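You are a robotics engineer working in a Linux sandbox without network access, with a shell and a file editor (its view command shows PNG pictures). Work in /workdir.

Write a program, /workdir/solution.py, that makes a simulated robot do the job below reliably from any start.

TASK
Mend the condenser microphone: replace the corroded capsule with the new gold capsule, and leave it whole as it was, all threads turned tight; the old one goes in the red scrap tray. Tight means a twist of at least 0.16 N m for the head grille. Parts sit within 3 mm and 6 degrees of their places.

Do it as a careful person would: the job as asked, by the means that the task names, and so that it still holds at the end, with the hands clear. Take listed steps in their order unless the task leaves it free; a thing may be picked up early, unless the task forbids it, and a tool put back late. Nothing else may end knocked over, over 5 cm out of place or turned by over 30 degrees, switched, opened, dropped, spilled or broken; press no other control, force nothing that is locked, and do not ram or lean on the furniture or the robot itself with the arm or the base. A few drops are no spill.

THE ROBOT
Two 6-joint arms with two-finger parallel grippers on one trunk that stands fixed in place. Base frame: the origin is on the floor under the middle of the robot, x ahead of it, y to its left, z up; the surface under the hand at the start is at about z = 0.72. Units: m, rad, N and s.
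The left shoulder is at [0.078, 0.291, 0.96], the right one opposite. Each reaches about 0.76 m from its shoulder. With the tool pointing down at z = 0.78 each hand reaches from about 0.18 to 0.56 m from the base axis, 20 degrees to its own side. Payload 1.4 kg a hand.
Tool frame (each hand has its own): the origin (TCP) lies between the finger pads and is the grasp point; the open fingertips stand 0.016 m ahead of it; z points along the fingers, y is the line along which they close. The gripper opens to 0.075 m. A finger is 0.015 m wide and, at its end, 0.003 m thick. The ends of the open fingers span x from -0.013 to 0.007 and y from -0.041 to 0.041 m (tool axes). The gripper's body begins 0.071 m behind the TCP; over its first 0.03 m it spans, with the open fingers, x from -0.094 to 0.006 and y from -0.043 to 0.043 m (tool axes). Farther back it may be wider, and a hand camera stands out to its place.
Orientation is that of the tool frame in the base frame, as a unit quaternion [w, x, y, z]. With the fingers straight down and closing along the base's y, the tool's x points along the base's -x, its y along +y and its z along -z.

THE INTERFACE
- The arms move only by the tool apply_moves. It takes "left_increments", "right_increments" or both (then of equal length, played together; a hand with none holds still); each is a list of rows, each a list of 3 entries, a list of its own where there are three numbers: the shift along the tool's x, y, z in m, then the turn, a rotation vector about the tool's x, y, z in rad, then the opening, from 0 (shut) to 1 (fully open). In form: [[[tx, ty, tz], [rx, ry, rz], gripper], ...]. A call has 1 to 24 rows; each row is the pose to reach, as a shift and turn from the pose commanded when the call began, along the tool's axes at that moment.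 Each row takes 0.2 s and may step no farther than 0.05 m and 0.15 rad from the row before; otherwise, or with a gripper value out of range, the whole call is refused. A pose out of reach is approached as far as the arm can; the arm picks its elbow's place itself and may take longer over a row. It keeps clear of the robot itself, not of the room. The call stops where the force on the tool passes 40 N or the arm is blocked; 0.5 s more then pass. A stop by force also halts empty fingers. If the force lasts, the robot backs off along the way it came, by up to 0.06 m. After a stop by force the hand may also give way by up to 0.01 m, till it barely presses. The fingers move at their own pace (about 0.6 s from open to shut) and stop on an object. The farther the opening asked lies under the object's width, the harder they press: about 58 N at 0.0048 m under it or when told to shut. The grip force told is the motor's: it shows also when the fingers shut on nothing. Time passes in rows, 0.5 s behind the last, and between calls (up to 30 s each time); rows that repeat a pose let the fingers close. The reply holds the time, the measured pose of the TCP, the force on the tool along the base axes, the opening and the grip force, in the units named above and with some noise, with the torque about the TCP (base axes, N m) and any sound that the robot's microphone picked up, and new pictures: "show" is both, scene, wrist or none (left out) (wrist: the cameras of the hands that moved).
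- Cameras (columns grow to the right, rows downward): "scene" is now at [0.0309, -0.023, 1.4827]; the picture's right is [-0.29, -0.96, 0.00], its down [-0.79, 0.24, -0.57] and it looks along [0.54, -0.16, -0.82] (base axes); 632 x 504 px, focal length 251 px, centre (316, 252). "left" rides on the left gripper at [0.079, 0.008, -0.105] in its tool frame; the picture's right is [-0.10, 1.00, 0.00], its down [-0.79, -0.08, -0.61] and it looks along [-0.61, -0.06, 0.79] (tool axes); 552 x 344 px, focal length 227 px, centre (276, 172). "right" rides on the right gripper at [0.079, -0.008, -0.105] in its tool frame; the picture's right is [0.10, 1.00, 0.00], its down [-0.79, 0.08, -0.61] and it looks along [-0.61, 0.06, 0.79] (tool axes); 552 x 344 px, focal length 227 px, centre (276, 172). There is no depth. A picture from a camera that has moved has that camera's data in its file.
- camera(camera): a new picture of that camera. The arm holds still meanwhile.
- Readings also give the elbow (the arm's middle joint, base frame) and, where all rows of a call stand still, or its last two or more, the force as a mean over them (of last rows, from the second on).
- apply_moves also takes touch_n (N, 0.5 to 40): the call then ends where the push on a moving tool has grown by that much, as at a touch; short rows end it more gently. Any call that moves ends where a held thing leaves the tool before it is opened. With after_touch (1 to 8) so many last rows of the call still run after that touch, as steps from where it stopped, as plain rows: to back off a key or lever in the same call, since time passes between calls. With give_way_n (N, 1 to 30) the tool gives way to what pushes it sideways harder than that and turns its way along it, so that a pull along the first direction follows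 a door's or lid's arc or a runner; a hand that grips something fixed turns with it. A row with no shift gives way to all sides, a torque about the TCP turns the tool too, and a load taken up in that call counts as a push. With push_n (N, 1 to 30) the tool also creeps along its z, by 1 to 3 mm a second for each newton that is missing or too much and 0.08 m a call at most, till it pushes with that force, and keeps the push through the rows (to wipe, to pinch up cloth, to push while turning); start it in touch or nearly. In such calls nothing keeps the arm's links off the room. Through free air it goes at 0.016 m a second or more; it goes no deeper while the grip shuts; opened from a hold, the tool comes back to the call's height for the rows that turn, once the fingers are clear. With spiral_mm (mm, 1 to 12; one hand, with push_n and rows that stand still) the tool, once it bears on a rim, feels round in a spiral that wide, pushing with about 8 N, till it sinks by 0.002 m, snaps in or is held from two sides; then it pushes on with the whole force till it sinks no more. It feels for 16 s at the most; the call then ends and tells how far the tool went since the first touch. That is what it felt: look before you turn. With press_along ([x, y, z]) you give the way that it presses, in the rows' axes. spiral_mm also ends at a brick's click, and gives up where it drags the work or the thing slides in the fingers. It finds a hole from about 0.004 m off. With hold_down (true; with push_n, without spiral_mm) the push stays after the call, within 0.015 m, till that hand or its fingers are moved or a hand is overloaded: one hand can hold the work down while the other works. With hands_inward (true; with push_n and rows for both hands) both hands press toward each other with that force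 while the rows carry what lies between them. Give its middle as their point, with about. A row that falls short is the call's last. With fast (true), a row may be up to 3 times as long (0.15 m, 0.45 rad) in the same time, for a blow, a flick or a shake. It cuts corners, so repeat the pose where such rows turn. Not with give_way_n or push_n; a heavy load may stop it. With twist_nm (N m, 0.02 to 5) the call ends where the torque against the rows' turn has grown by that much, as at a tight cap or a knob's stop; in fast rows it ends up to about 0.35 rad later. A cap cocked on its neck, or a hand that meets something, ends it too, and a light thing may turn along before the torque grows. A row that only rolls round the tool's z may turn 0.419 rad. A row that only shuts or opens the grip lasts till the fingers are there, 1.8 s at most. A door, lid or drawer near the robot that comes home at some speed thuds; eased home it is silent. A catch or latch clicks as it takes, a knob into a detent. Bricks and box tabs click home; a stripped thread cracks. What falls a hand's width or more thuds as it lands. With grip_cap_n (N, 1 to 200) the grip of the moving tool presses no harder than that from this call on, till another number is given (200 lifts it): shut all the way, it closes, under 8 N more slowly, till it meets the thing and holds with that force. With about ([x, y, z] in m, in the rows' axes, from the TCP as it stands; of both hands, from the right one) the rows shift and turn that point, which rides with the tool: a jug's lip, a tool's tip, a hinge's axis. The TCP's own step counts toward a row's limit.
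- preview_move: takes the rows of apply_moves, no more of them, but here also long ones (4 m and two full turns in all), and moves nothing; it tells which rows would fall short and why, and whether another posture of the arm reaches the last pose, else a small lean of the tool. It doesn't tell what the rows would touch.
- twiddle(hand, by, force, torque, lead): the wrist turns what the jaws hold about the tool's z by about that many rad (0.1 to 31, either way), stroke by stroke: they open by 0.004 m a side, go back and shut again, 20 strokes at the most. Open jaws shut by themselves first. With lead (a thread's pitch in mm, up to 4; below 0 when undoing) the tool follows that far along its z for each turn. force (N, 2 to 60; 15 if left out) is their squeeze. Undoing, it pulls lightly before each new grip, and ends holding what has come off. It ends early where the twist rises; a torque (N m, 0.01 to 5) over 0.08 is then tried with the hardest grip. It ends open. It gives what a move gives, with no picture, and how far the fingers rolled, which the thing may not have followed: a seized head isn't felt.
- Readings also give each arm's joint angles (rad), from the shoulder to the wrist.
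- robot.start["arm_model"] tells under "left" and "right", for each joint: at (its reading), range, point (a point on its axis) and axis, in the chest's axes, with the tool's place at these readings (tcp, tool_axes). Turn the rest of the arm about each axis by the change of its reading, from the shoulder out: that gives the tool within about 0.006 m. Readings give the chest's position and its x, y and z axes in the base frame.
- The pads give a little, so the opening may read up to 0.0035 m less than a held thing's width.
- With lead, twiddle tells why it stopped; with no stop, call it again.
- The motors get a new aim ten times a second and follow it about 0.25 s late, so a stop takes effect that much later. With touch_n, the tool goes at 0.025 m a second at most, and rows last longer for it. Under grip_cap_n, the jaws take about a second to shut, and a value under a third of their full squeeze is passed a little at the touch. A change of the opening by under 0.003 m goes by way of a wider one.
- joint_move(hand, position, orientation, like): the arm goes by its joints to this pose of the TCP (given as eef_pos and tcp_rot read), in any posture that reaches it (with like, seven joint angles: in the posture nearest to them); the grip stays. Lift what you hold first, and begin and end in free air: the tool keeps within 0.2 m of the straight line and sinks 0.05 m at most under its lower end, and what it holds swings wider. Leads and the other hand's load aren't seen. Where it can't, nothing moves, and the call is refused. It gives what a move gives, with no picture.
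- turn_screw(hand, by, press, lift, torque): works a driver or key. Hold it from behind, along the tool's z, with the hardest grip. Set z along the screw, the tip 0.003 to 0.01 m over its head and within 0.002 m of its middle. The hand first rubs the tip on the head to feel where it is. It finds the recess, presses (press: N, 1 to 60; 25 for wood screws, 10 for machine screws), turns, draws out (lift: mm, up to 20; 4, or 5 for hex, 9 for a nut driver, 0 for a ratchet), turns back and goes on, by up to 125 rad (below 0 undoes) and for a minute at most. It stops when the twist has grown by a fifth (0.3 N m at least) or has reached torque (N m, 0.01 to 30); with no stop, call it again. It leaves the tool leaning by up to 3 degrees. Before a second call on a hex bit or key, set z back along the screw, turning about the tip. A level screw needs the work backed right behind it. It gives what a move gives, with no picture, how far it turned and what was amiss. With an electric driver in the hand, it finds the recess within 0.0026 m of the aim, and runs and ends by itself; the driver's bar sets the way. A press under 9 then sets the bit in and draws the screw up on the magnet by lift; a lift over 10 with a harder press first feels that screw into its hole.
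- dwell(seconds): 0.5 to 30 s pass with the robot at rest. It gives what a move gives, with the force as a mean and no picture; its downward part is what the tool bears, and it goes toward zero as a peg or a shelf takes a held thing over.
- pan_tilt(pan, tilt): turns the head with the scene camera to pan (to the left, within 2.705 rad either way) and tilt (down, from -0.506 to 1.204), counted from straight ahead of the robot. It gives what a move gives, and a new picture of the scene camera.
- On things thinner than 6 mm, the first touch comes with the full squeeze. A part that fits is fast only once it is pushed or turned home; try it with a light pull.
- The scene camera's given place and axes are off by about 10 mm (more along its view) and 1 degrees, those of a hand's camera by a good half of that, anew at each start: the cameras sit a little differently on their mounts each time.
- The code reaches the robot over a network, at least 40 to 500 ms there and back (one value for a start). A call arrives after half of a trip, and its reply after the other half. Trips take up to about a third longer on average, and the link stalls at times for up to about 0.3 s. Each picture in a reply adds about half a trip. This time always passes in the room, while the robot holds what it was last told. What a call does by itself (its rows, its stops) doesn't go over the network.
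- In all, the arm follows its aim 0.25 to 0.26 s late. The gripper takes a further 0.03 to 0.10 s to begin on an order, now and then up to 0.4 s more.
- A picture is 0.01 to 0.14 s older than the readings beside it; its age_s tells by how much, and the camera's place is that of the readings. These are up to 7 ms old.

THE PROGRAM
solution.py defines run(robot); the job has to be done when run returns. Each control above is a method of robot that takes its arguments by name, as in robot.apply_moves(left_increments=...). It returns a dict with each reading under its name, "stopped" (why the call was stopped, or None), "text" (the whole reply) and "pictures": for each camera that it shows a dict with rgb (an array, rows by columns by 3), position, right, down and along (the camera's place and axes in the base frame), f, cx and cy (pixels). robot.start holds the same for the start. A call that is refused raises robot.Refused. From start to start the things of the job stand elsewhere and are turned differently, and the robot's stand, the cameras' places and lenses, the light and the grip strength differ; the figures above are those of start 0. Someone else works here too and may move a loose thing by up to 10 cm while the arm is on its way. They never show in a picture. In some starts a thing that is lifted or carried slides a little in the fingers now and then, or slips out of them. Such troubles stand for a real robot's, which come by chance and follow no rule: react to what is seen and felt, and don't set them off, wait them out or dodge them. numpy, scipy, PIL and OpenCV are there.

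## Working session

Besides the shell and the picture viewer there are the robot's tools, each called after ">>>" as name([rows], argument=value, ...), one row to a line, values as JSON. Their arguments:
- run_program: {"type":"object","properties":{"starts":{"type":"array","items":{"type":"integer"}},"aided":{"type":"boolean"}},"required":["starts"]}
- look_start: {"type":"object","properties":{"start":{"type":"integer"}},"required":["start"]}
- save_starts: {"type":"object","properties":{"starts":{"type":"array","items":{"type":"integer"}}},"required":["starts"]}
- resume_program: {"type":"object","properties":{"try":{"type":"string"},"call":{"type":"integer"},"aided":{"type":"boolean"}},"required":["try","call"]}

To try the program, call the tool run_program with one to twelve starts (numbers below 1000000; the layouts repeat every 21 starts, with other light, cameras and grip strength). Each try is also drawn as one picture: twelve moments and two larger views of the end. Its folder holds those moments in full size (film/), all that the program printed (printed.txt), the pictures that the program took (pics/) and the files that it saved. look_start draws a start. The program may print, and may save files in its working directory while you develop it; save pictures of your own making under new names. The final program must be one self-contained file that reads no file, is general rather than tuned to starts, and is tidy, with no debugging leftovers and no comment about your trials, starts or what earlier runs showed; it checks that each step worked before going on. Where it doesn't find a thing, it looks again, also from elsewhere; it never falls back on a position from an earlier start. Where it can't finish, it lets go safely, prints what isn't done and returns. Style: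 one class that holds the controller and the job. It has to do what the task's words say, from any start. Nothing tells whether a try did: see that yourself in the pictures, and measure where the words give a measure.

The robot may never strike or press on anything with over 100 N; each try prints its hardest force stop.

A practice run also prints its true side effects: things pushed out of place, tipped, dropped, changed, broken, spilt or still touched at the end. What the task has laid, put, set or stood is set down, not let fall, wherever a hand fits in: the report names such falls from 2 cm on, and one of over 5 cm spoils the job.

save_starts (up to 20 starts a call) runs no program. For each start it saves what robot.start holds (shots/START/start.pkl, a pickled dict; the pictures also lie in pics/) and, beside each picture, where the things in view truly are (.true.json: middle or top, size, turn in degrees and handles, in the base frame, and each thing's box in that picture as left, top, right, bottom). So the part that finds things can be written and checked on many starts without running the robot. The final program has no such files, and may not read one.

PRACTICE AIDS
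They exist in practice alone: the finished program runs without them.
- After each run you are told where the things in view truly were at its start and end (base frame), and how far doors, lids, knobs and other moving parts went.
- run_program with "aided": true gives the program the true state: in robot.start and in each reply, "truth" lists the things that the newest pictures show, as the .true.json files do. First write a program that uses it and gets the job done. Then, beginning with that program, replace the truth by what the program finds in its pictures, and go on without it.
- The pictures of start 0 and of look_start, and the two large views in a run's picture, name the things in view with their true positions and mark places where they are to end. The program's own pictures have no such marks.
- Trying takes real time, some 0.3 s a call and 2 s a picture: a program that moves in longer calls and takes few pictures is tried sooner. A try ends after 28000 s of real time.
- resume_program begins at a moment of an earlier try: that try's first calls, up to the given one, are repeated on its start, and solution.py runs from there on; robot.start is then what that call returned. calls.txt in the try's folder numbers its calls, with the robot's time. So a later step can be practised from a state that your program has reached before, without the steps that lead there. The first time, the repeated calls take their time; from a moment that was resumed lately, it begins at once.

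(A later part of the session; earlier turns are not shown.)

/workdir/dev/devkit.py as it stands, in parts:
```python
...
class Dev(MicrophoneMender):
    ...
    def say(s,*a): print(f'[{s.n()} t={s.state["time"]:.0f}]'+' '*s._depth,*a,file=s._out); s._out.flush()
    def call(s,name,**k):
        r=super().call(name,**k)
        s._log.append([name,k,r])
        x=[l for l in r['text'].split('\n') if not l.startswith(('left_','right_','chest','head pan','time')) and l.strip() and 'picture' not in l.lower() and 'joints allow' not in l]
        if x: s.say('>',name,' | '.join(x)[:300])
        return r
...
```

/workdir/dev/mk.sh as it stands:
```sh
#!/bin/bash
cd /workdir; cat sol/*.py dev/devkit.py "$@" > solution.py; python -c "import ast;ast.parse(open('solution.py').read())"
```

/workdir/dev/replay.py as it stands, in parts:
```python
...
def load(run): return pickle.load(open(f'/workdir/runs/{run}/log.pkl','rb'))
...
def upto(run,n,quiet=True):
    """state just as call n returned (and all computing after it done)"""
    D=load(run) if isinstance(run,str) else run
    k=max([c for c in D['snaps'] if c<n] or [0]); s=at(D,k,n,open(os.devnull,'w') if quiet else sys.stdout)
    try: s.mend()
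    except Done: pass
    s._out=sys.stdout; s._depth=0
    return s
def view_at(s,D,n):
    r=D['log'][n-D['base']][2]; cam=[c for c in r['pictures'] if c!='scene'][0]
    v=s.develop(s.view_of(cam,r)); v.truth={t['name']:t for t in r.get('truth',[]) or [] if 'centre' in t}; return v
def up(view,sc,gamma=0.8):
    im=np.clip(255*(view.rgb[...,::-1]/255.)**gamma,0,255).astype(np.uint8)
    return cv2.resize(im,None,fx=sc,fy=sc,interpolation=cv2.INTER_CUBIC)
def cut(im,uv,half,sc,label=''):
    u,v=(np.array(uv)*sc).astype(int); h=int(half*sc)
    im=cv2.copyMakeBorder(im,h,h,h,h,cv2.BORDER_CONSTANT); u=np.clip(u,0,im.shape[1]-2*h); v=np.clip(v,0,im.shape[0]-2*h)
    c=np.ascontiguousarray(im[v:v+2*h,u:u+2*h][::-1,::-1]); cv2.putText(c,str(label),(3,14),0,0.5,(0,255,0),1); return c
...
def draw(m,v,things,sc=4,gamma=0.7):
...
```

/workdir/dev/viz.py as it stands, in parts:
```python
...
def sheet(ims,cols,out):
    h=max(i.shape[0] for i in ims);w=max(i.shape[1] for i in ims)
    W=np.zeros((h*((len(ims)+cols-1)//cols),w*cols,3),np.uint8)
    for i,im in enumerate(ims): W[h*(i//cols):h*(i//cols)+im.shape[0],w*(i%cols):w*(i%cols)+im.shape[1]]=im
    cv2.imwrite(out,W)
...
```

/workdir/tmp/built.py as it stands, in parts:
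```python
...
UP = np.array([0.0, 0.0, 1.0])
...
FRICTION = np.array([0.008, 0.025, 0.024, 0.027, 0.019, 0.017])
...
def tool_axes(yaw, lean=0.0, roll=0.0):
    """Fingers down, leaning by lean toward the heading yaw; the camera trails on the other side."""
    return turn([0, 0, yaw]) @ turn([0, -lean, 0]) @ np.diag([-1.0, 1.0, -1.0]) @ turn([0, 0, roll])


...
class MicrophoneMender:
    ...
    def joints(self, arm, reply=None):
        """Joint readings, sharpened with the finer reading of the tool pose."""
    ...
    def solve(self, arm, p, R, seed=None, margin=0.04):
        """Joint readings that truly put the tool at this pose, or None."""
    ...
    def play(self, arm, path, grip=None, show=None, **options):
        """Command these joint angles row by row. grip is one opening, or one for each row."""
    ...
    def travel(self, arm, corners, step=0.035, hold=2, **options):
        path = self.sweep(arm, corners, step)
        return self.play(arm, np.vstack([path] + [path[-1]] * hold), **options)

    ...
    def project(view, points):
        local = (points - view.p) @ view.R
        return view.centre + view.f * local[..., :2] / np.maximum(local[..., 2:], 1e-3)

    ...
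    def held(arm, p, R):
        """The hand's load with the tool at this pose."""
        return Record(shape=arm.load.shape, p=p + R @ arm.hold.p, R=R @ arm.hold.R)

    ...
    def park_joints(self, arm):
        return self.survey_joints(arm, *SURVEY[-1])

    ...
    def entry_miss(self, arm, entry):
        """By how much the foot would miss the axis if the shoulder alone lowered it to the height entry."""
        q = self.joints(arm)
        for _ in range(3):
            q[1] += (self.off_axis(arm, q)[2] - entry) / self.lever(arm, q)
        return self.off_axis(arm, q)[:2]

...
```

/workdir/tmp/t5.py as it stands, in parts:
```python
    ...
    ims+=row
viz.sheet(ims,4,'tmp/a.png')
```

```bash
cd /workdir; ls -la --time-style=full-iso runs/020_start*/ | cut -c24-110 | grep -E "solution|film.png|log.pkl|dev.txt"; python - <<'E'
import sys; sys.path.insert(0,'dev')
from replay import *
for run,rng in (('020_start0',range(134,140)),('020_start0',range(162,168)),('020_start5',range(117,123)),('020_start5',range(132,138)),('020_start5',range(148,154)),('020_start5',range(200,204))):
    D=load(run); s=upto(D,rng[0]); L=s.left
    print(run)
    prev=None
    for n in rng:
        s=upto(D,n) ; L=s.left
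        r=D['log'][n][2]; q=s.joints(L,r)
        print(n,'q',((q-(prev if prev is not None else q))*1000).round(1),'cmd-q',((L.command-q)*1000).round(1),'miss',(s.entry_miss(L,0.113 if L.load is s.gold else .105)*1000).round(2) if L.load else '')
        prev=q
E
```

```text
nt    26596 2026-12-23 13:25:11.034626272 +0000 dev.txt
nt  1415829 1970-01-01 00:00:00.000000000 +0000 film.png
nt 42318413 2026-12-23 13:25:11.061504132 +0000 log.pkl
nt    84878 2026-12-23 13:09:22.107990814 +0000 solution.py
nt    22204 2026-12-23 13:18:39.425521720 +0000 dev.txt
nt  1294739 1970-01-01 00:00:00.000000000 +0000 film.png
nt 42884721 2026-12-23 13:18:39.457521718 +0000 log.pkl
nt    84878 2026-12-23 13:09:14.857142735 +0000 solution.py
nt    22077 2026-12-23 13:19:08.101520432 +0000 dev.txt
nt  1333403 1970-01-01 00:00:00.000000000 +0000 film.png
nt 41349584 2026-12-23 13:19:08.141520430 +0000 log.pkl
nt    84878 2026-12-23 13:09:23.392481605 +0000 solution.py
nt    30243 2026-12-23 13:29:17.820020494 +0000 dev.txt
nt  1313979 1970-01-01 00:00:00.000000000 +0000 film.png
nt 43701167 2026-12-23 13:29:17.857493048 +0000 log.pkl
nt    84878 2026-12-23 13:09:15.284791885 +0000 solution.py
020_start0
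134 q [0. 0. 0. 0. 0. 0.] cmd-q [-3.  -5.3 -9.7  4.  -1.3 -1.1] miss [-0.73 -0.03]
135 q [-0.1  0.1 -0.1 -0.1  0.  -0. ] cmd-q [-2.9 -5.4 -9.6  4.1 -1.4 -1.1] miss [-2.44 -0.62]
136 q [ 0.4 -0.5 -0.9 -3.9  5.6 -0.5] cmd-q [-3.2 -4.9 -8.7  2.8 -0.8 -0.5] miss [-0.72 -0.27]
137 q [ 0.  -0.1 -0.5 -3.4  0.6  0. ] cmd-q [-3.3 -4.7 -8.1  4.7  0.7 -0.6] miss [ 0.34 -0.64]
138 q [-1.   0.  -1.8  8.7  3.7  0.3] cmd-q [-2.2 -4.7 -6.4 -2.2 -1.2 -0.9] miss [-0.88  1.13]
139 q [-0.9 -0.4 -0.  -8.6 -2.3 -0.4] cmd-q [-1.4 -4.3 -6.3  2.6 -1.5 -0.5] miss [ 1.23 -0.04]
020_start0
162 q [0. 0. 0. 0. 0. 0.] cmd-q [ -3.7  -5.5 -11.3  -0.5   0.9  -0.1] miss [-1.34 -0.47]
163 q [ 0.1  0.  -0.1 -0.1 -0.1  0.1] cmd-q [ -3.8  -5.6 -11.2  -0.5   1.   -0.2] miss [-1.34  0.86]
164 q [-2.  -0.  -1.1 -4.6 -0.7 -1.9] cmd-q [ -1.8  -5.5 -10.1  -0.7   1.1   1.7] miss [0.27 0.7 ]
165 q [-1.7 -0.1 -0.2 -0.  -1.5  0.2] cmd-q [-0.1 -5.5 -9.9 -0.9 -0.2  1.6] miss [0.44 0.88]
166 q [-0.2  0.6 -1.9  4.2 -3.9  0.2] cmd-q [ 0.1 -6.1 -8.  -5.2 -0.2  1.4] miss [-0.41  0.48]
167 q [ 0.2 -0.8  0.2 -3.3 -1.   0. ] cmd-q [-0.1 -5.3 -8.2 -3.7 -0.2  1.3] miss [ 0.17 -0.12]
020_start5
117 q [0. 0. 0. 0. 0. 0.] cmd-q [-1.4 -3.6  1.4  1.4  4.4 -0.8] miss [ 0.86 -1.49]
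118 q [ 0.2  0.5 -1.4  0.5 -0.1  0. ] cmd-q [-1.7 -4.1  2.8  0.8  4.5 -0.9] miss [ 1.42 -0.67]
119 q [-0.3 -1.   9.   5.8  1.5  0.1] cmd-q [-1.4 -3.2 -6.2 -0.5  2.  -0.9] miss [-1.3   1.73]
120 q [-1.2  1.5  4.7 -7.4 -2.7  0.3] cmd-q [ -0.2  -4.7 -10.9   1.3   2.   -1.2] miss [-0.38  1.13]
121 q [ 0.5 -1.2 -9.9  2.6 -4.3 -0.1] cmd-q [-0.7 -3.5 -1.  -3.8  3.5 -1.2] miss [ 0.22 -0.64]
122 q [ 0.5  0.7  2.7 -6.4  2.8 -0.3] cmd-q [-1.2 -4.2 -3.7  4.   2.3 -0.8] miss [ 1.38 -1.01]
020_start5
132 q [0. 0. 0. 0. 0. 0.] cmd-q [ -0.7 -10.6  -3.9  -3.2   4.   -0.7] miss [-0.97  0.44]
133 q [0. 0. 0. 0. 0. 0.] cmd-q [ -0.7 -10.6  -3.9  -3.2   4.   -0.7] miss [-1.97  1.8 ]
134 q [ 0.  -0.3 -2.1 -5.9  2.  -0. ] cmd-q [ -0.7 -10.3  -1.8  -4.9   0.4  -0.7] miss [-0.04  0.98]
135 q [-0.2 -1.   1.2 -6.1 -3.3 -0.4] cmd-q [-0.5 -9.3 -2.9 -0.3  0.6 -0.3] miss [ 0.85 -0.29]
136 q [ 0.3 -0.5 -2.5 -2.2  0.7  0.5] cmd-q [-0.8 -8.9 -0.5  4.5 -1.  -0.8] miss [ 1.82 -0.95]
137 q [-0.4  0.3 -5.3 22.2 -2.6 -0.1] cmd-q [ -0.4  -9.2   4.8 -11.6   0.7  -0.7] miss [-2.42  1.49]
020_start5
148 q [0. 0. 0. 0. 0. 0.] cmd-q [ -0.5  -6.  -13.1   3.9   1.2  -3.5] miss [ 0.06 -0.54]
149 q [-0.1  0.5 -1.3  0.5 -0.  -0.1] cmd-q [ -0.4  -6.5 -11.8   3.4   1.2  -3.4] miss [-0.31 -0.43]
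150 q [-0.3 -0.1 -2.6  6.6 -0.2 -0.5] cmd-q [-0.2 -6.5 -9.2 -3.3  3.5 -3. ] miss [-1.26  0.4 ]
151 q [-0.  -0.8 -8.4  8.9  3.8 -0.2] cmd-q [ -0.1  -5.7  -0.8 -16.    1.4  -2.7] miss [-1.35  1.45]
152 q [  0.9  -0.2   0.3 -17.5  -3.4  -0.3] cmd-q [-1.1 -5.5 -1.  -4.   3.4 -2.4] miss [ 1.89 -2.36]
153 q [-2.3  1.4 -5.2 11.4  4.9  0.2] cmd-q [ 1.3 -6.8  4.2 -7.1  1.5 -2.6] miss [1.39 0.67]
020_start5
200 q [0. 0. 0. 0. 0. 0.] cmd-q [ 3.1  9.7  0.5 -5.   8.5  7.1] miss 
201 q [ 0.3 12.8  3.6 -1.8  8.3  8.1] cmd-q [ 1.6 -6.2  2.3 -5.5  0.2 -1. ] miss 
202 q [ -0.8   0.6   2.3 -11.3  -1.7  -2.4] cmd-q [ 3.2 -3.4  4.2  6.2  2.1  0.5] miss 
203 q [ 1.2 10.9 12.8  7.7  2.  -1.3] cmd-q [  3.4 -11.1  -5.8   5.7   1.4   2.4] miss 
```

```bash
cd /workdir; cat > dev/x9.py <<'E'
def experiment(s):
    L=s.left
    q=s.solve(L,np.array([0.46,0.12,0.95]),tool_axes(-0.2,0.35))
    s.travel(s.arms['right'],s.park_joints(s.arms['right']))
    s.travel(L,q)
    for js in ([3,4,0],[1,5],[2]):
        m=np.eye(6)[js].sum(0)
        for d in (1,-1):
            q0=s.joints(L); c0=np.where(m>0,q0+d*0.4*FRICTION,L.command)
            for k in range(13):
                s.play(L,[c0+m*d*0.003*k]*1)
                s.say(js,d,k,'dq',((L.command-s.joints(L))*1000).round(1),'moved',((s.joints(L)-q0)*1000).round(1))
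            s.call('dwell',seconds=2.0)
            s.say(js,d,'dwell','dq',((L.command-s.joints(L))*1000).round(1),'moved',((s.joints(L)-q0)*1000).round(1))
E
dev/mk.sh dev/x9.py
```

```text
(no output)
```

>>> run_program(starts=[0,5,10], aided=true)

```text
start 0: the program ran to its end; ended at 106 s after 86 calls; force stops 0; side effects: none; picture: runs/021_start0/film.png
truly, at the start (base frame, m): microphone body middle [0.328, 0.123, 0.777], turned -42.0 degrees; gold capsule middle [0.444, 0.087, 0.744], turned -42.0 degrees; head grille middle [0.328, 0.123, 0.852], turned -42.0 degrees; red scrap tray top [0.437, -0.241, 0.724], turned -109.0 degrees; capsule holder middle [0.439, 0.299, 0.729], turned -61.0 degrees; red scrap tray middle [0.437, -0.241, 0.732], turned -109.0 degrees; yellow jack plug middle [0.558, 0.34, 0.727], turned -180.0 degrees; yellow jack plug middle [0.592, 0.34, 0.727], turned 180.0 degrees
truly, at the end (base frame, m): microphone body middle [0.328, 0.123, 0.777], turned -42.0 degrees; gold capsule middle [0.444, 0.087, 0.744], turned -42.0 degrees; head grille middle [0.328, 0.123, 0.852], turned -42.0 degrees; red scrap tray top [0.437, -0.241, 0.724], turned -109.0 degrees; capsule holder middle [0.439, 0.299, 0.729], turned -61.0 degrees; microphone leaflet middle [0.704, 0.009, 0.853], turned -102.0 degrees; yellow jack plug middle [0.558, 0.34, 0.727], turned -180.0 degrees; yellow jack plug middle [0.592, 0.34, 0.727], turned 180.0 degrees; green jack plug middle [0.625, 0.34, 0.727], turned -180.0 degrees; red scrap tray middle [0.437, -0.241, 0.732], turned -109.0 degrees; green jack plug middle [0.659, 0.34, 0.727], turned 180.0 degrees; red jack plug middle [0.692, 0.34, 0.727], turned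 -180.0 degrees; red jack plug middle [0.726, 0.34, 0.727], turned 180.0 degrees; white jack plug middle [0.759, 0.34, 0.727], turned -180.0 degrees

start 5: the program ran to its end; ended at 98 s after 86 calls; force stops 0; side effects: none; picture: runs/021_start5/film.png
truly, at the start (base frame, m): microphone body middle [0.5, 0.049, 0.777], turned -96.0 degrees; gold capsule middle [0.478, -0.055, 0.744], turned -145.0 degrees; head grille middle [0.5, 0.049, 0.852], turned -96.0 degrees; red scrap tray top [0.479, -0.298, 0.724], turned -88.0 degrees; capsule holder middle [0.488, 0.232, 0.729], turned -102.0 degrees; red scrap tray middle [0.479, -0.298, 0.732], turned -88.0 degrees; yellow jack plug middle [0.608, 0.289, 0.727], turned 180.0 degrees
truly, at the end (base frame, m): microphone body middle [0.5, 0.049, 0.777], turned -96.0 degrees; gold capsule middle [0.478, -0.055, 0.744], turned -145.0 degrees; head grille middle [0.5, 0.049, 0.852], turned -96.0 degrees; red scrap tray top [0.479, -0.298, 0.724], turned -88.0 degrees; capsule holder middle [0.488, 0.232, 0.729], turned -102.0 degrees; yellow jack plug middle [0.608, 0.289, 0.727], turned 180.0 degrees; microphone leaflet middle [0.723, -0.012, 0.853], turned -86.0 degrees; yellow jack plug middle [0.643, 0.289, 0.727], turned 180.0 degrees; green jack plug middle [0.675, 0.289, 0.727], turned 180.0 degrees; green jack plug middle [0.71, 0.289, 0.727], turned 180.0 degrees; red scrap tray middle [0.479, -0.298, 0.732], turned -88.0 degrees; red jack plug middle [0.742, 0.289, 0.727], turned 180.0 degrees; yellow session lead middle [0.625, 0.425, 0.723]; red jack plug middle [0.777, 0.289, 0.727], turned 180.0 degrees; green session lead middle [0.692, 0.424, 0.723]

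start 10: the program ran to its end; ended at 88 s after 86 calls; force stops 0; side effects: none; picture: runs/021_start10/film.png
truly, at the start (base frame, m): microphone body middle [0.541, 0.224, 0.777], turned -118.0 degrees; gold capsule middle [0.503, 0.437, 0.744], turned -11.0 degrees; head grille middle [0.541, 0.224, 0.852], turned -118.0 degrees; red scrap tray top [0.445, -0.143, 0.724], turned -95.0 degrees; red scrap tray middle [0.445, -0.143, 0.732], turned -95.0 degrees; capsule holder middle [0.48, 0.385, 0.729], turned -85.0 degrees
truly, at the end (base frame, m): microphone body middle [0.541, 0.224, 0.777], turned -118.0 degrees; gold capsule middle [0.503, 0.437, 0.744], turned -11.0 degrees; head grille middle [0.541, 0.224, 0.852], turned -118.0 degrees; red scrap tray top [0.445, -0.143, 0.724], turned -95.0 degrees; capsule holder middle [0.48, 0.385, 0.729], turned -85.0 degrees; red scrap tray middle [0.445, -0.143, 0.732], turned -95.0 degrees; microphone leaflet middle [0.795, 0.095, 0.853], turned -80.0 degrees; yellow jack plug middle [0.608, 0.44, 0.727], turned -180.0 degrees; yellow jack plug middle [0.642, 0.44, 0.727], turned 180.0 degrees
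```

```bash
cd /workdir; python - <<'E'
import re,numpy as np
np.set_printoptions(linewidth=200,precision=1,suppress=True)
for st in (0,5,10):
    rows=[l for l in open(f'runs/021_start{st}/dev.txt') if 'moved' in l]
    A=np.array([[[float(x) for x in g.split()] for g in re.findall(r'(?:dq|moved) \[([^\]]*)\]',l)] for l in rows]).reshape(3,2,14,2,6)
    print('start',st)
    for g,js in enumerate(([3,4,0],[1,5],[2])):
        for j in js:
            for d in (0,1): print(' j',j,'+-'[d],'moved',A[g,d,:,1,j],'lag',A[g,d,-3:,0,j])
E
```

```text
start 0
 j 3 + moved [ 0.5 -0.   1.  -0.2  0.1  3.6  5.4  8.2  8.5  8.2  8.5 17.  20.3 20.2] lag [26.8 26.5 26.6]
 j 3 - moved [  2.4   2.2   3.    2.1   2.1   1.6   1.5  -9.2 -13.4 -13.7 -14.9 -14.9 -25.2 -27.4] lag [-28.9 -21.6 -19.4]
 j 4 + moved [ 0.3  1.2  1.2  1.2  5.5  6.4  7.1 10.5 12.6 15.5 19.8 20.2 20.5 20.5] lag [20.4 23.1 23.1]
 j 4 - moved [  0.2   0.3   0.5  -3.2  -4.4  -7.2  -8.3 -11.3 -11.7 -12.9 -21.7 -24.2 -26.  -25.8] lag [-16.4 -17.6 -17.8]
 j 0 + moved [ 2.   5.5  5.4  5.6  9.2 11.6 11.9 18.8 19.5 24.4 25.1 28.  28.5 28.8] lag [ 8.2 10.7 10.4]
 j 0 - moved [ -2.1  -2.9  -3.9  -7.   -7.7 -10.5 -13.5 -16.6 -19.1 -19.5 -27.  -27.7 -32.9 -32.9] lag [-8.5 -6.3 -6.3]
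 j 1 + moved [ 0.1  0.8  0.8  1.1  1.8  2.   2.  12.5 11.4 11.6 18.  17.9 23.3 24.4] lag [25.1 22.7 21.6]
 j 1 - moved [-1.1 -2.  -2.1 -3.1 -3.4 -3.7 -4.4 -4.6 -4.8 -4.6 -6.1 -6.1 -6.  -6.7] lag [-36.9 -40.  -39.3]
 j 5 + moved [-0.1  1.3  1.3  1.9  4.5  5.1  8.4 12.  14.1 22.  27.5 29.3 29.4 30.1] lag [10.5 13.4 12.7]
 j 5 - moved [ -2.1  -2.1  -2.1  -2.1  -7.5  -7.5 -12.1 -12.2 -18.6 -19.1 -25.4 -25.3 -30.1 -32. ] lag [-14.5 -12.7 -10.8]
 j 2 + moved [ 2.   2.2  2.4  2.6  5.5 11.1 17.6 17.7 17.9 24.8 25.2 26.6 30.2 30.3] lag [16.  15.4 15.3]
 j 2 - moved [ -1.6  -0.8  -2.1  -2.6  -5.4  -5.5  -7.2 -10.2 -13.6 -14.1 -24.5 -25.8 -33.4 -33.3] lag [-16.8 -12.2 -12.3]
start 5
 j 3 + moved [ 2.1  2.1  3.6  3.6  4.6  5.3  5.2 14.2 16.2 15.9 28.5 29.7 29.9 30.2] lag [14.1 16.9 16.6]
 j 3 - moved [ -2.5  -3.5  -3.3  -4.7  -4.9  -6.8 -12.4 -12.5 -16.3 -16.7 -22.8 -22.9 -22.9 -23. ] lag [-20.9 -23.9 -23.8]
 j 4 + moved [-2.  -0.7  1.4  0.7  4.8  6.9  6.9 13.9 14.6 15.1 21.1 21.9 22.9 22.6] lag [18.7 20.7 21. ]
 j 4 - moved [ -1.5  -3.5  -3.7  -3.4  -8.9 -10.2 -11.9 -12.4 -14.5 -15.1 -24.7 -26.8 -28.4 -29.1] lag [-13.8 -15.2 -14.5]
 j 0 + moved [ 1.4  3.2  5.1  5.3  6.9  7.8  9.  15.4 16.1 18.4 25.6 25.8 26.9 27. ] lag [10.4 12.3 12.2]
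 j 0 - moved [ -2.9  -6.2  -6.5  -6.5  -9.4 -10.6 -15.4 -16.2 -18.9 -20.5 -28.7 -28.8 -30.5 -32.3] lag [-7.4 -8.7 -6.9]
 j 1 + moved [-0.4 -0.2 -0.   0.9  0.4  2.2  2.3  7.9  9.2  9.7 22.3 22.2 22.5 23. ] lag [20.8 23.5 23. ]
 j 1 - moved [ -1.2  -1.4  -1.6  -1.6  -2.2  -2.6  -2.7  -2.5  -2.5  -3.1  -4.1 -18.1 -18.1 -18.5] lag [-24.9 -27.9 -27.5]
 j 5 + moved [ 2.   1.8  2.3  3.5  3.5  6.2  6.7 10.9 11.4 15.6 18.2 22.2 25.5 25.5] lag [17.6 17.3 17.3]
 j 5 - moved [ -1.5  -1.6  -1.6  -1.6  -7.   -6.3 -10.3 -11.6 -14.4 -18.4 -19.1 -21.9 -24.  -24. ] lag [-17.9 -18.8 -18.8]
 j 2 + moved [ 2.  13.  13.8 13.7 18.1 18.7 21.5 25.4 36.8 36.9 40.3 40.6 44.9 44.9] lag [2.  0.7 0.7]
 j 2 - moved [  0.6   1.3   1.2  -0.8   0.9   0.7  -7.6 -12.9 -12.9 -13.  -14.8 -16.6 -30.2 -30.6] lag [-26.  -15.4 -15. ]
start 10
 j 3 + moved [ 1.3  0.7  3.1  9.6 11.4 11.4 11.5 17.  17.  20.8 21.9 23.5 28.2 28.2] lag [20.3 18.6 18.6]
 j 3 - moved [ -1.6  -1.1  -1.2  -2.6  -1.9  -4.   -4.  -16.8 -18.3 -23.2 -23.9 -27.  -26.6 -27.3] lag [-16.8 -20.2 -19.5]
 j 4 + moved [ 1.6  0.9  1.4  1.7  2.   7.2  8.  10.  14.4 15.6 15.4 27.3 28.1 28.5] lag [13.3 15.5 15.1]
 j 4 - moved [ -3.   -4.4  -4.7  -5.   -5.8  -9.3 -11.2 -13.5 -14.  -18.5 -20.2 -26.9 -28.3 -28.7] lag [-13.7 -15.3 -14.9]
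 j 0 + moved [-0.3 -0.1  0.1  1.3  4.   8.7 10.8 11.2 16.1 17.9 21.5 30.3 30.5 31.1] lag [5.9 8.7 8.1]
 j 0 - moved [ -2.5  -4.8  -5.9  -6.2  -6.4 -11.5 -14.1 -15.1 -16.8 -23.  -25.2 -29.2 -31.6 -31.9] lag [-7.  -7.6 -7.3]
 j 1 + moved [-0.1 -0.   0.1  1.   0.9  0.9  8.9  9.1  9.4 19.2 19.1 24.7 24.9 25. ] lag [18.3 21.1 21. ]
 j 1 - moved [ -0.3  -1.4  -1.7  -1.9  -2.   -2.1  -3.1  -4.2  -4.2  -3.8  -5.5  -5.4 -11.3 -12.5] lag [-37.6 -34.7 -33.5]
 j 5 + moved [-0.1 -0.2  1.   5.7  5.6  8.4 14.7 16.  16.  20.1 21.5 26.8 27.5 28.1] lag [13.  15.3 14.7]
 j 5 - moved [ -1.   -1.6  -1.6  -1.7  -1.8 -10.5 -10.5 -17.3 -17.4 -18.8 -24.7 -26.9 -33.5 -33.8] lag [-12.9  -9.3  -9. ]
 j 2 + moved [ 6.2  6.9  6.9 17.2 17.3 20.2 23.8 26.4 26.5 39.8 40.  40.  40.1 40.9] lag [2.6 5.5 4.7]
 j 2 - moved [ -0.7  -0.9  -0.5  -1.2  -0.9  -2.3  -1.3  -2.9  -7.8  -8.1 -13.8 -20.6 -21.5 -21.3] lag [-22.  -24.1 -24.3]
```

```bash
cd /workdir; python - <<'E'
import json,glob
for st in range(40):
    T={}
    for f in glob.glob(f'shots/{st}/pics/*.true.json'):
        d=json.load(open(f)); d=d if isinstance(d,list) else d.get('things',d)
        for t in d:
            if 'centre' in t: T[t['name']]=t
    def g(n):
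        t=T.get(n); return f"{t['centre']} y{t['yaw']:.0f} t{t['tilt']}" if t else '-'
    if st<21 or True: print(st,'mic',g('microphone body'),'| gold',g('gold capsule'),'| tray',g('red scrap tray')[:24],'| holder',g('capsule holder')[:22])
E
```

```text
0 mic [0.328, 0.123, 0.777] y-42 t0 | gold [0.444, 0.087, 0.744] y-42 t0 | tray [0.437, -0.241, 0.732] y | holder [0.439, 0.299, 0.729] 
1 mic [0.478, 0.27, 0.777] y-90 t0 | gold [0.591, 0.366, 0.744] y40 t0 | tray [0.469, -0.102, 0.732] y | holder [0.511, 0.374, 0.729] 
2 mic [0.483, 0.123, 0.777] y-139 t0 | gold [0.451, 0.235, 0.744] y83 t0 | tray [0.396, -0.231, 0.732] y | holder [0.443, 0.294, 0.729] 
3 mic [0.524, 0.206, 0.777] y-106 t0 | gold [0.536, 0.419, 0.744] y-11 t0 | tray [0.536, 0.058, 0.732] y1 | holder [0.563, 0.351, 0.729] 
4 mic [0.416, 0.192, 0.777] y-97 t0 | gold [0.588, 0.145, 0.744] y66 t0 | tray [0.518, -0.157, 0.732] y | holder -
5 mic [0.5, 0.049, 0.777] y-96 t0 | gold [0.478, -0.055, 0.744] y-145 t0 | tray [0.479, -0.298, 0.732] y | holder [0.488, 0.232, 0.729] 
6 mic [0.476, 0.1, 0.777] y-58 t0 | gold [0.655, 0.246, 0.744] y177 t0 | tray [0.546, -0.258, 0.732] y | holder [0.563, 0.27, 0.729] y
7 mic [0.432, 0.167, 0.777] y-85 t0 | gold [0.524, 0.179, 0.744] y-30 t0 | tray [0.45, -0.15, 0.732] y-6 | holder -
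8 mic [0.465, 0.126, 0.777] y-133 t0 | gold [0.445, -0.008, 0.744] y0 t0 | tray [0.441, -0.258, 0.732] y | holder [0.475, 0.248, 0.729] 
9 mic [0.393, 0.142, 0.777] y-80 t0 | gold [0.466, 0.052, 0.744] y-150 t0 | tray [0.446, -0.213, 0.732] y | holder [0.482, 0.288, 0.729] 
10 mic [0.541, 0.224, 0.777] y-118 t0 | gold [0.503, 0.437, 0.744] y-11 t0 | tray [0.445, -0.143, 0.732] y | holder [0.48, 0.385, 0.729] y
11 mic [0.519, 0.148, 0.777] y-58 t0 | gold [0.546, 0.269, 0.744] y46 t0 | tray [0.523, -0.172, 0.732] y | holder [0.471, 0.342, 0.729] 
12 mic [0.431, 0.137, 0.777] y-145 t0 | gold [0.481, 0.398, 0.744] y-38 t0 | tray [0.413, -0.152, 0.732] y | holder [0.439, 0.317, 0.729] 
13 mic [0.494, 0.219, 0.777] y-44 t0 | gold [0.401, 0.371, 0.744] y33 t0 | tray [0.414, 0.034, 0.732] y7 | holder [0.483, 0.355, 0.729] 
14 mic [0.323, 0.179, 0.777] y-76 t0 | gold [0.43, 0.209, 0.728] y180 t97 | tray [0.454, -0.015, 0.732] y | holder [0.418, 0.292, 0.729] 
15 mic [0.542, 0.181, 0.777] y-103 t0 | gold [0.567, 0.092, 0.744] y-96 t0 | tray [0.56, -0.256, 0.732] y- | holder [0.553, 0.293, 0.729] 
16 mic [0.512, 0.148, 0.777] y-99 t0 | gold [0.542, 0.435, 0.744] y-80 t0 | tray [0.484, -0.108, 0.732] y | holder [0.453, 0.388, 0.729] 
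17 mic [0.499, 0.104, 0.777] y-47 t0 | gold [0.502, 0.306, 0.744] y-51 t0 | tray [0.505, -0.162, 0.732] y | holder [0.55, 0.331, 0.729] y
18 mic [0.5, 0.27, 0.777] y-61 t0 | gold [0.518, 0.128, 0.744] y-14 t0 | tray - | holder [0.592, 0.388, 0.729] 
19 mic [0.516, 0.084, 0.777] y-71 t0 | gold [0.358, 0.298, 0.744] y45 t0 | tray [0.5, -0.158, 0.732] y-1 | holder [0.491, 0.324, 0.729] 
20 mic [0.37, 0.159, 0.777] y-144 t0 | gold [0.472, 0.432, 0.744] y83 t0 | tray [0.496, -0.188, 0.732] y | holder [0.468, 0.32, 0.729] y
21 mic [0.328, 0.123, 0.777] y-42 t0 | gold [0.444, 0.087, 0.744] y-42 t0 | tray [0.437, -0.241, 0.732] y | holder [0.439, 0.299, 0.729] 
22 mic [0.478, 0.27, 0.777] y-90 t0 | gold [0.591, 0.366, 0.744] y40 t0 | tray [0.469, -0.102, 0.732] y | holder [0.511, 0.374, 0.729] 
23 mic [0.483, 0.123, 0.777] y-139 t0 | gold [0.451, 0.235, 0.744] y83 t0 | tray [0.396, -0.231, 0.732] y | holder [0.443, 0.294, 0.729] 
24 mic [0.524, 0.206, 0.777] y-106 t0 | gold - | tray [0.536, 0.058, 0.732] y1 | holder [0.563, 0.351, 0.729] 
25 mic [0.416, 0.192, 0.777] y-97 t0 | gold [0.588, 0.145, 0.744] y66 t0 | tray [0.518, -0.158, 0.732] y | holder -
26 mic [0.5, 0.049, 0.777] y-96 t0 | gold [0.478, -0.055, 0.744] y-145 t0 | tray [0.479, -0.298, 0.732] y | holder [0.488, 0.232, 0.729] 
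27 mic [0.476, 0.1, 0.777] y-58 t0 | gold [0.655, 0.246, 0.744] y177 t0 | tray [0.546, -0.258, 0.732] y | holder [0.563, 0.27, 0.729] y
28 mic [0.432, 0.168, 0.777] y-85 t0 | gold [0.524, 0.179, 0.744] y-30 t0 | tray [0.45, -0.15, 0.732] y-6 | holder [0.521, 0.32, 0.729] y
29 mic [0.465, 0.126, 0.777] y-133 t0 | gold [0.445, -0.008, 0.744] y0 t0 | tray [0.441, -0.258, 0.732] y | holder [0.475, 0.248, 0.729] 
30 mic [0.393, 0.142, 0.777] y-80 t0 | gold [0.466, 0.052, 0.744] y-150 t0 | tray [0.446, -0.213, 0.732] y | holder [0.482, 0.288, 0.729] 
31 mic [0.541, 0.224, 0.777] y-118 t0 | gold [0.503, 0.437, 0.744] y-11 t0 | tray [0.445, -0.143, 0.732] y | holder [0.48, 0.384, 0.729] y
32 mic [0.519, 0.148, 0.777] y-58 t0 | gold [0.546, 0.269, 0.744] y46 t0 | tray [0.523, -0.172, 0.732] y | holder [0.471, 0.342, 0.729] 
33 mic [0.431, 0.137, 0.777] y-145 t0 | gold [0.481, 0.398, 0.744] y-38 t0 | tray [0.413, -0.152, 0.732] y | holder [0.439, 0.317, 0.729] 
34 mic [0.494, 0.219, 0.777] y-44 t0 | gold [0.401, 0.371, 0.744] y33 t0 | tray [0.414, 0.034, 0.732] y7 | holder [0.483, 0.355, 0.729] 
35 mic [0.323, 0.179, 0.777] y-76 t0 | gold [0.43, 0.209, 0.728] y180 t97 | tray [0.454, -0.015, 0.732] y | holder [0.418, 0.292, 0.729] 
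36 mic [0.542, 0.181, 0.777] y-103 t0 | gold [0.567, 0.092, 0.744] y-96 t0 | tray [0.56, -0.256, 0.732] y- | holder -
37 mic [0.512, 0.148, 0.777] y-99 t0 | gold [0.542, 0.435, 0.744] y-80 t0 | tray [0.484, -0.108, 0.732] y | holder [0.453, 0.388, 0.729] 
38 mic [0.499, 0.104, 0.777] y-47 t0 | gold [0.502, 0.306, 0.744] y-51 t0 | tray [0.505, -0.162, 0.732] y | holder [0.55, 0.331, 0.729] y
39 mic [0.501, 0.27, 0.777] y-61 t0 | gold [0.518, 0.128, 0.744] y-14 t0 | tray - | holder -
```

```bash
cd /workdir; cat > tmp/b1.py <<'E'
import sys; sys.path.insert(0,'dev')
from replay import *
ims=[]
for run,ns in (('020_start5',(83,118,128,130,133,144,146,149)),('020_start0',(16,65,132,135))):
    D=load(run)
    for n in ns:
        s=upto(D,n); v=view_at(s,D,n)
        ims.append(cut(up(v,3,0.7),s.project(v,s.mic.p+UP*0.07),62,3,f'{n}'))
viz.sheet(ims,4,'tmp/a.png')
E
python tmp/b1.py
```

```text
(no output)
```

View /workdir/tmp/a.png

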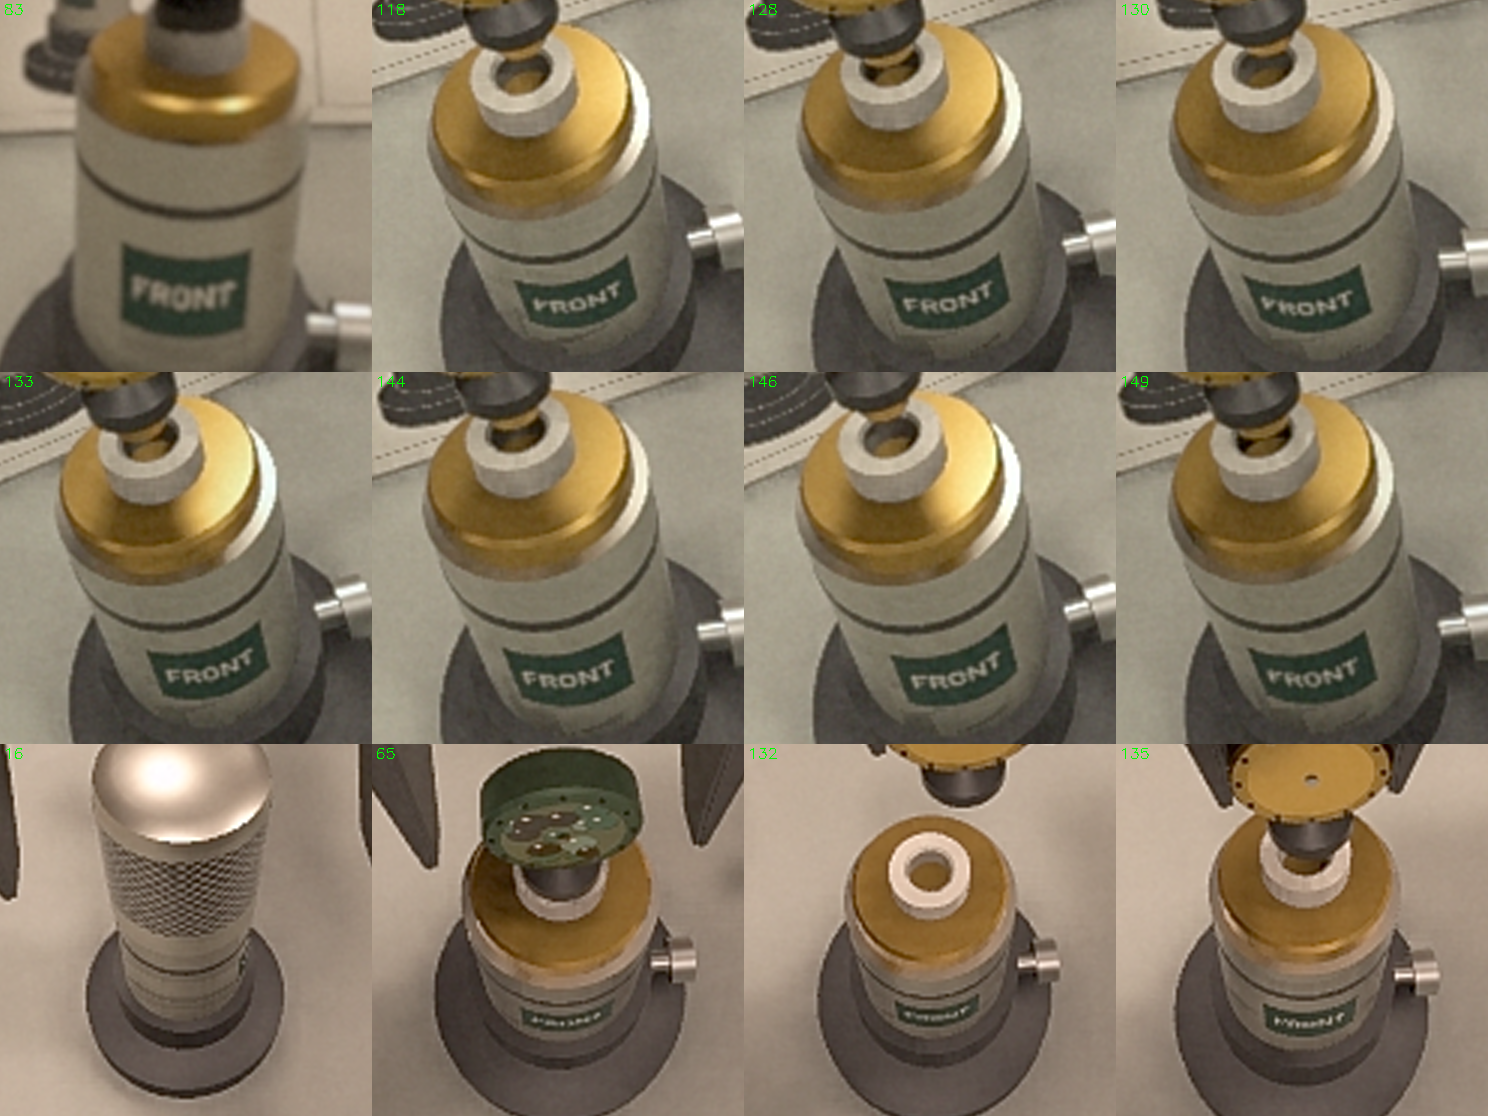

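```bash
cd /workdir; cat > tmp/b2.py <<'E'
import sys; sys.path.insert(0,'dev')
from replay import *
ims=[]
for run,ns in (('020_start0',(97,106,153,156,161,51)),('020_start5',(164,173,193,92,90,55))):
    D=load(run)
    for n in ns:
        s=upto(D,n); v=view_at(s,D,n); arm=s.arms[v.camera]
        if arm.load: t=s.held(arm,v.tool_p,v.tool_R); th=[t]+([s.mic] if np.linalg.norm(t.p-s.mic.p)<0.2 else [])
        else:
            t=min([x for x in (s.old,s.grille) if x.p is not None],key=lambda x:np.linalg.norm(x.p-v.tool_p)); th=[t]
        ims.append(cut(draw(s,v,th,2.5),s.project(v,t.p-UP*0.008),76,2.5,f'{n}'))
viz.sheet(ims,4,'tmp/a.png')
E
python tmp/b2.py
```

```text
(no output)
```

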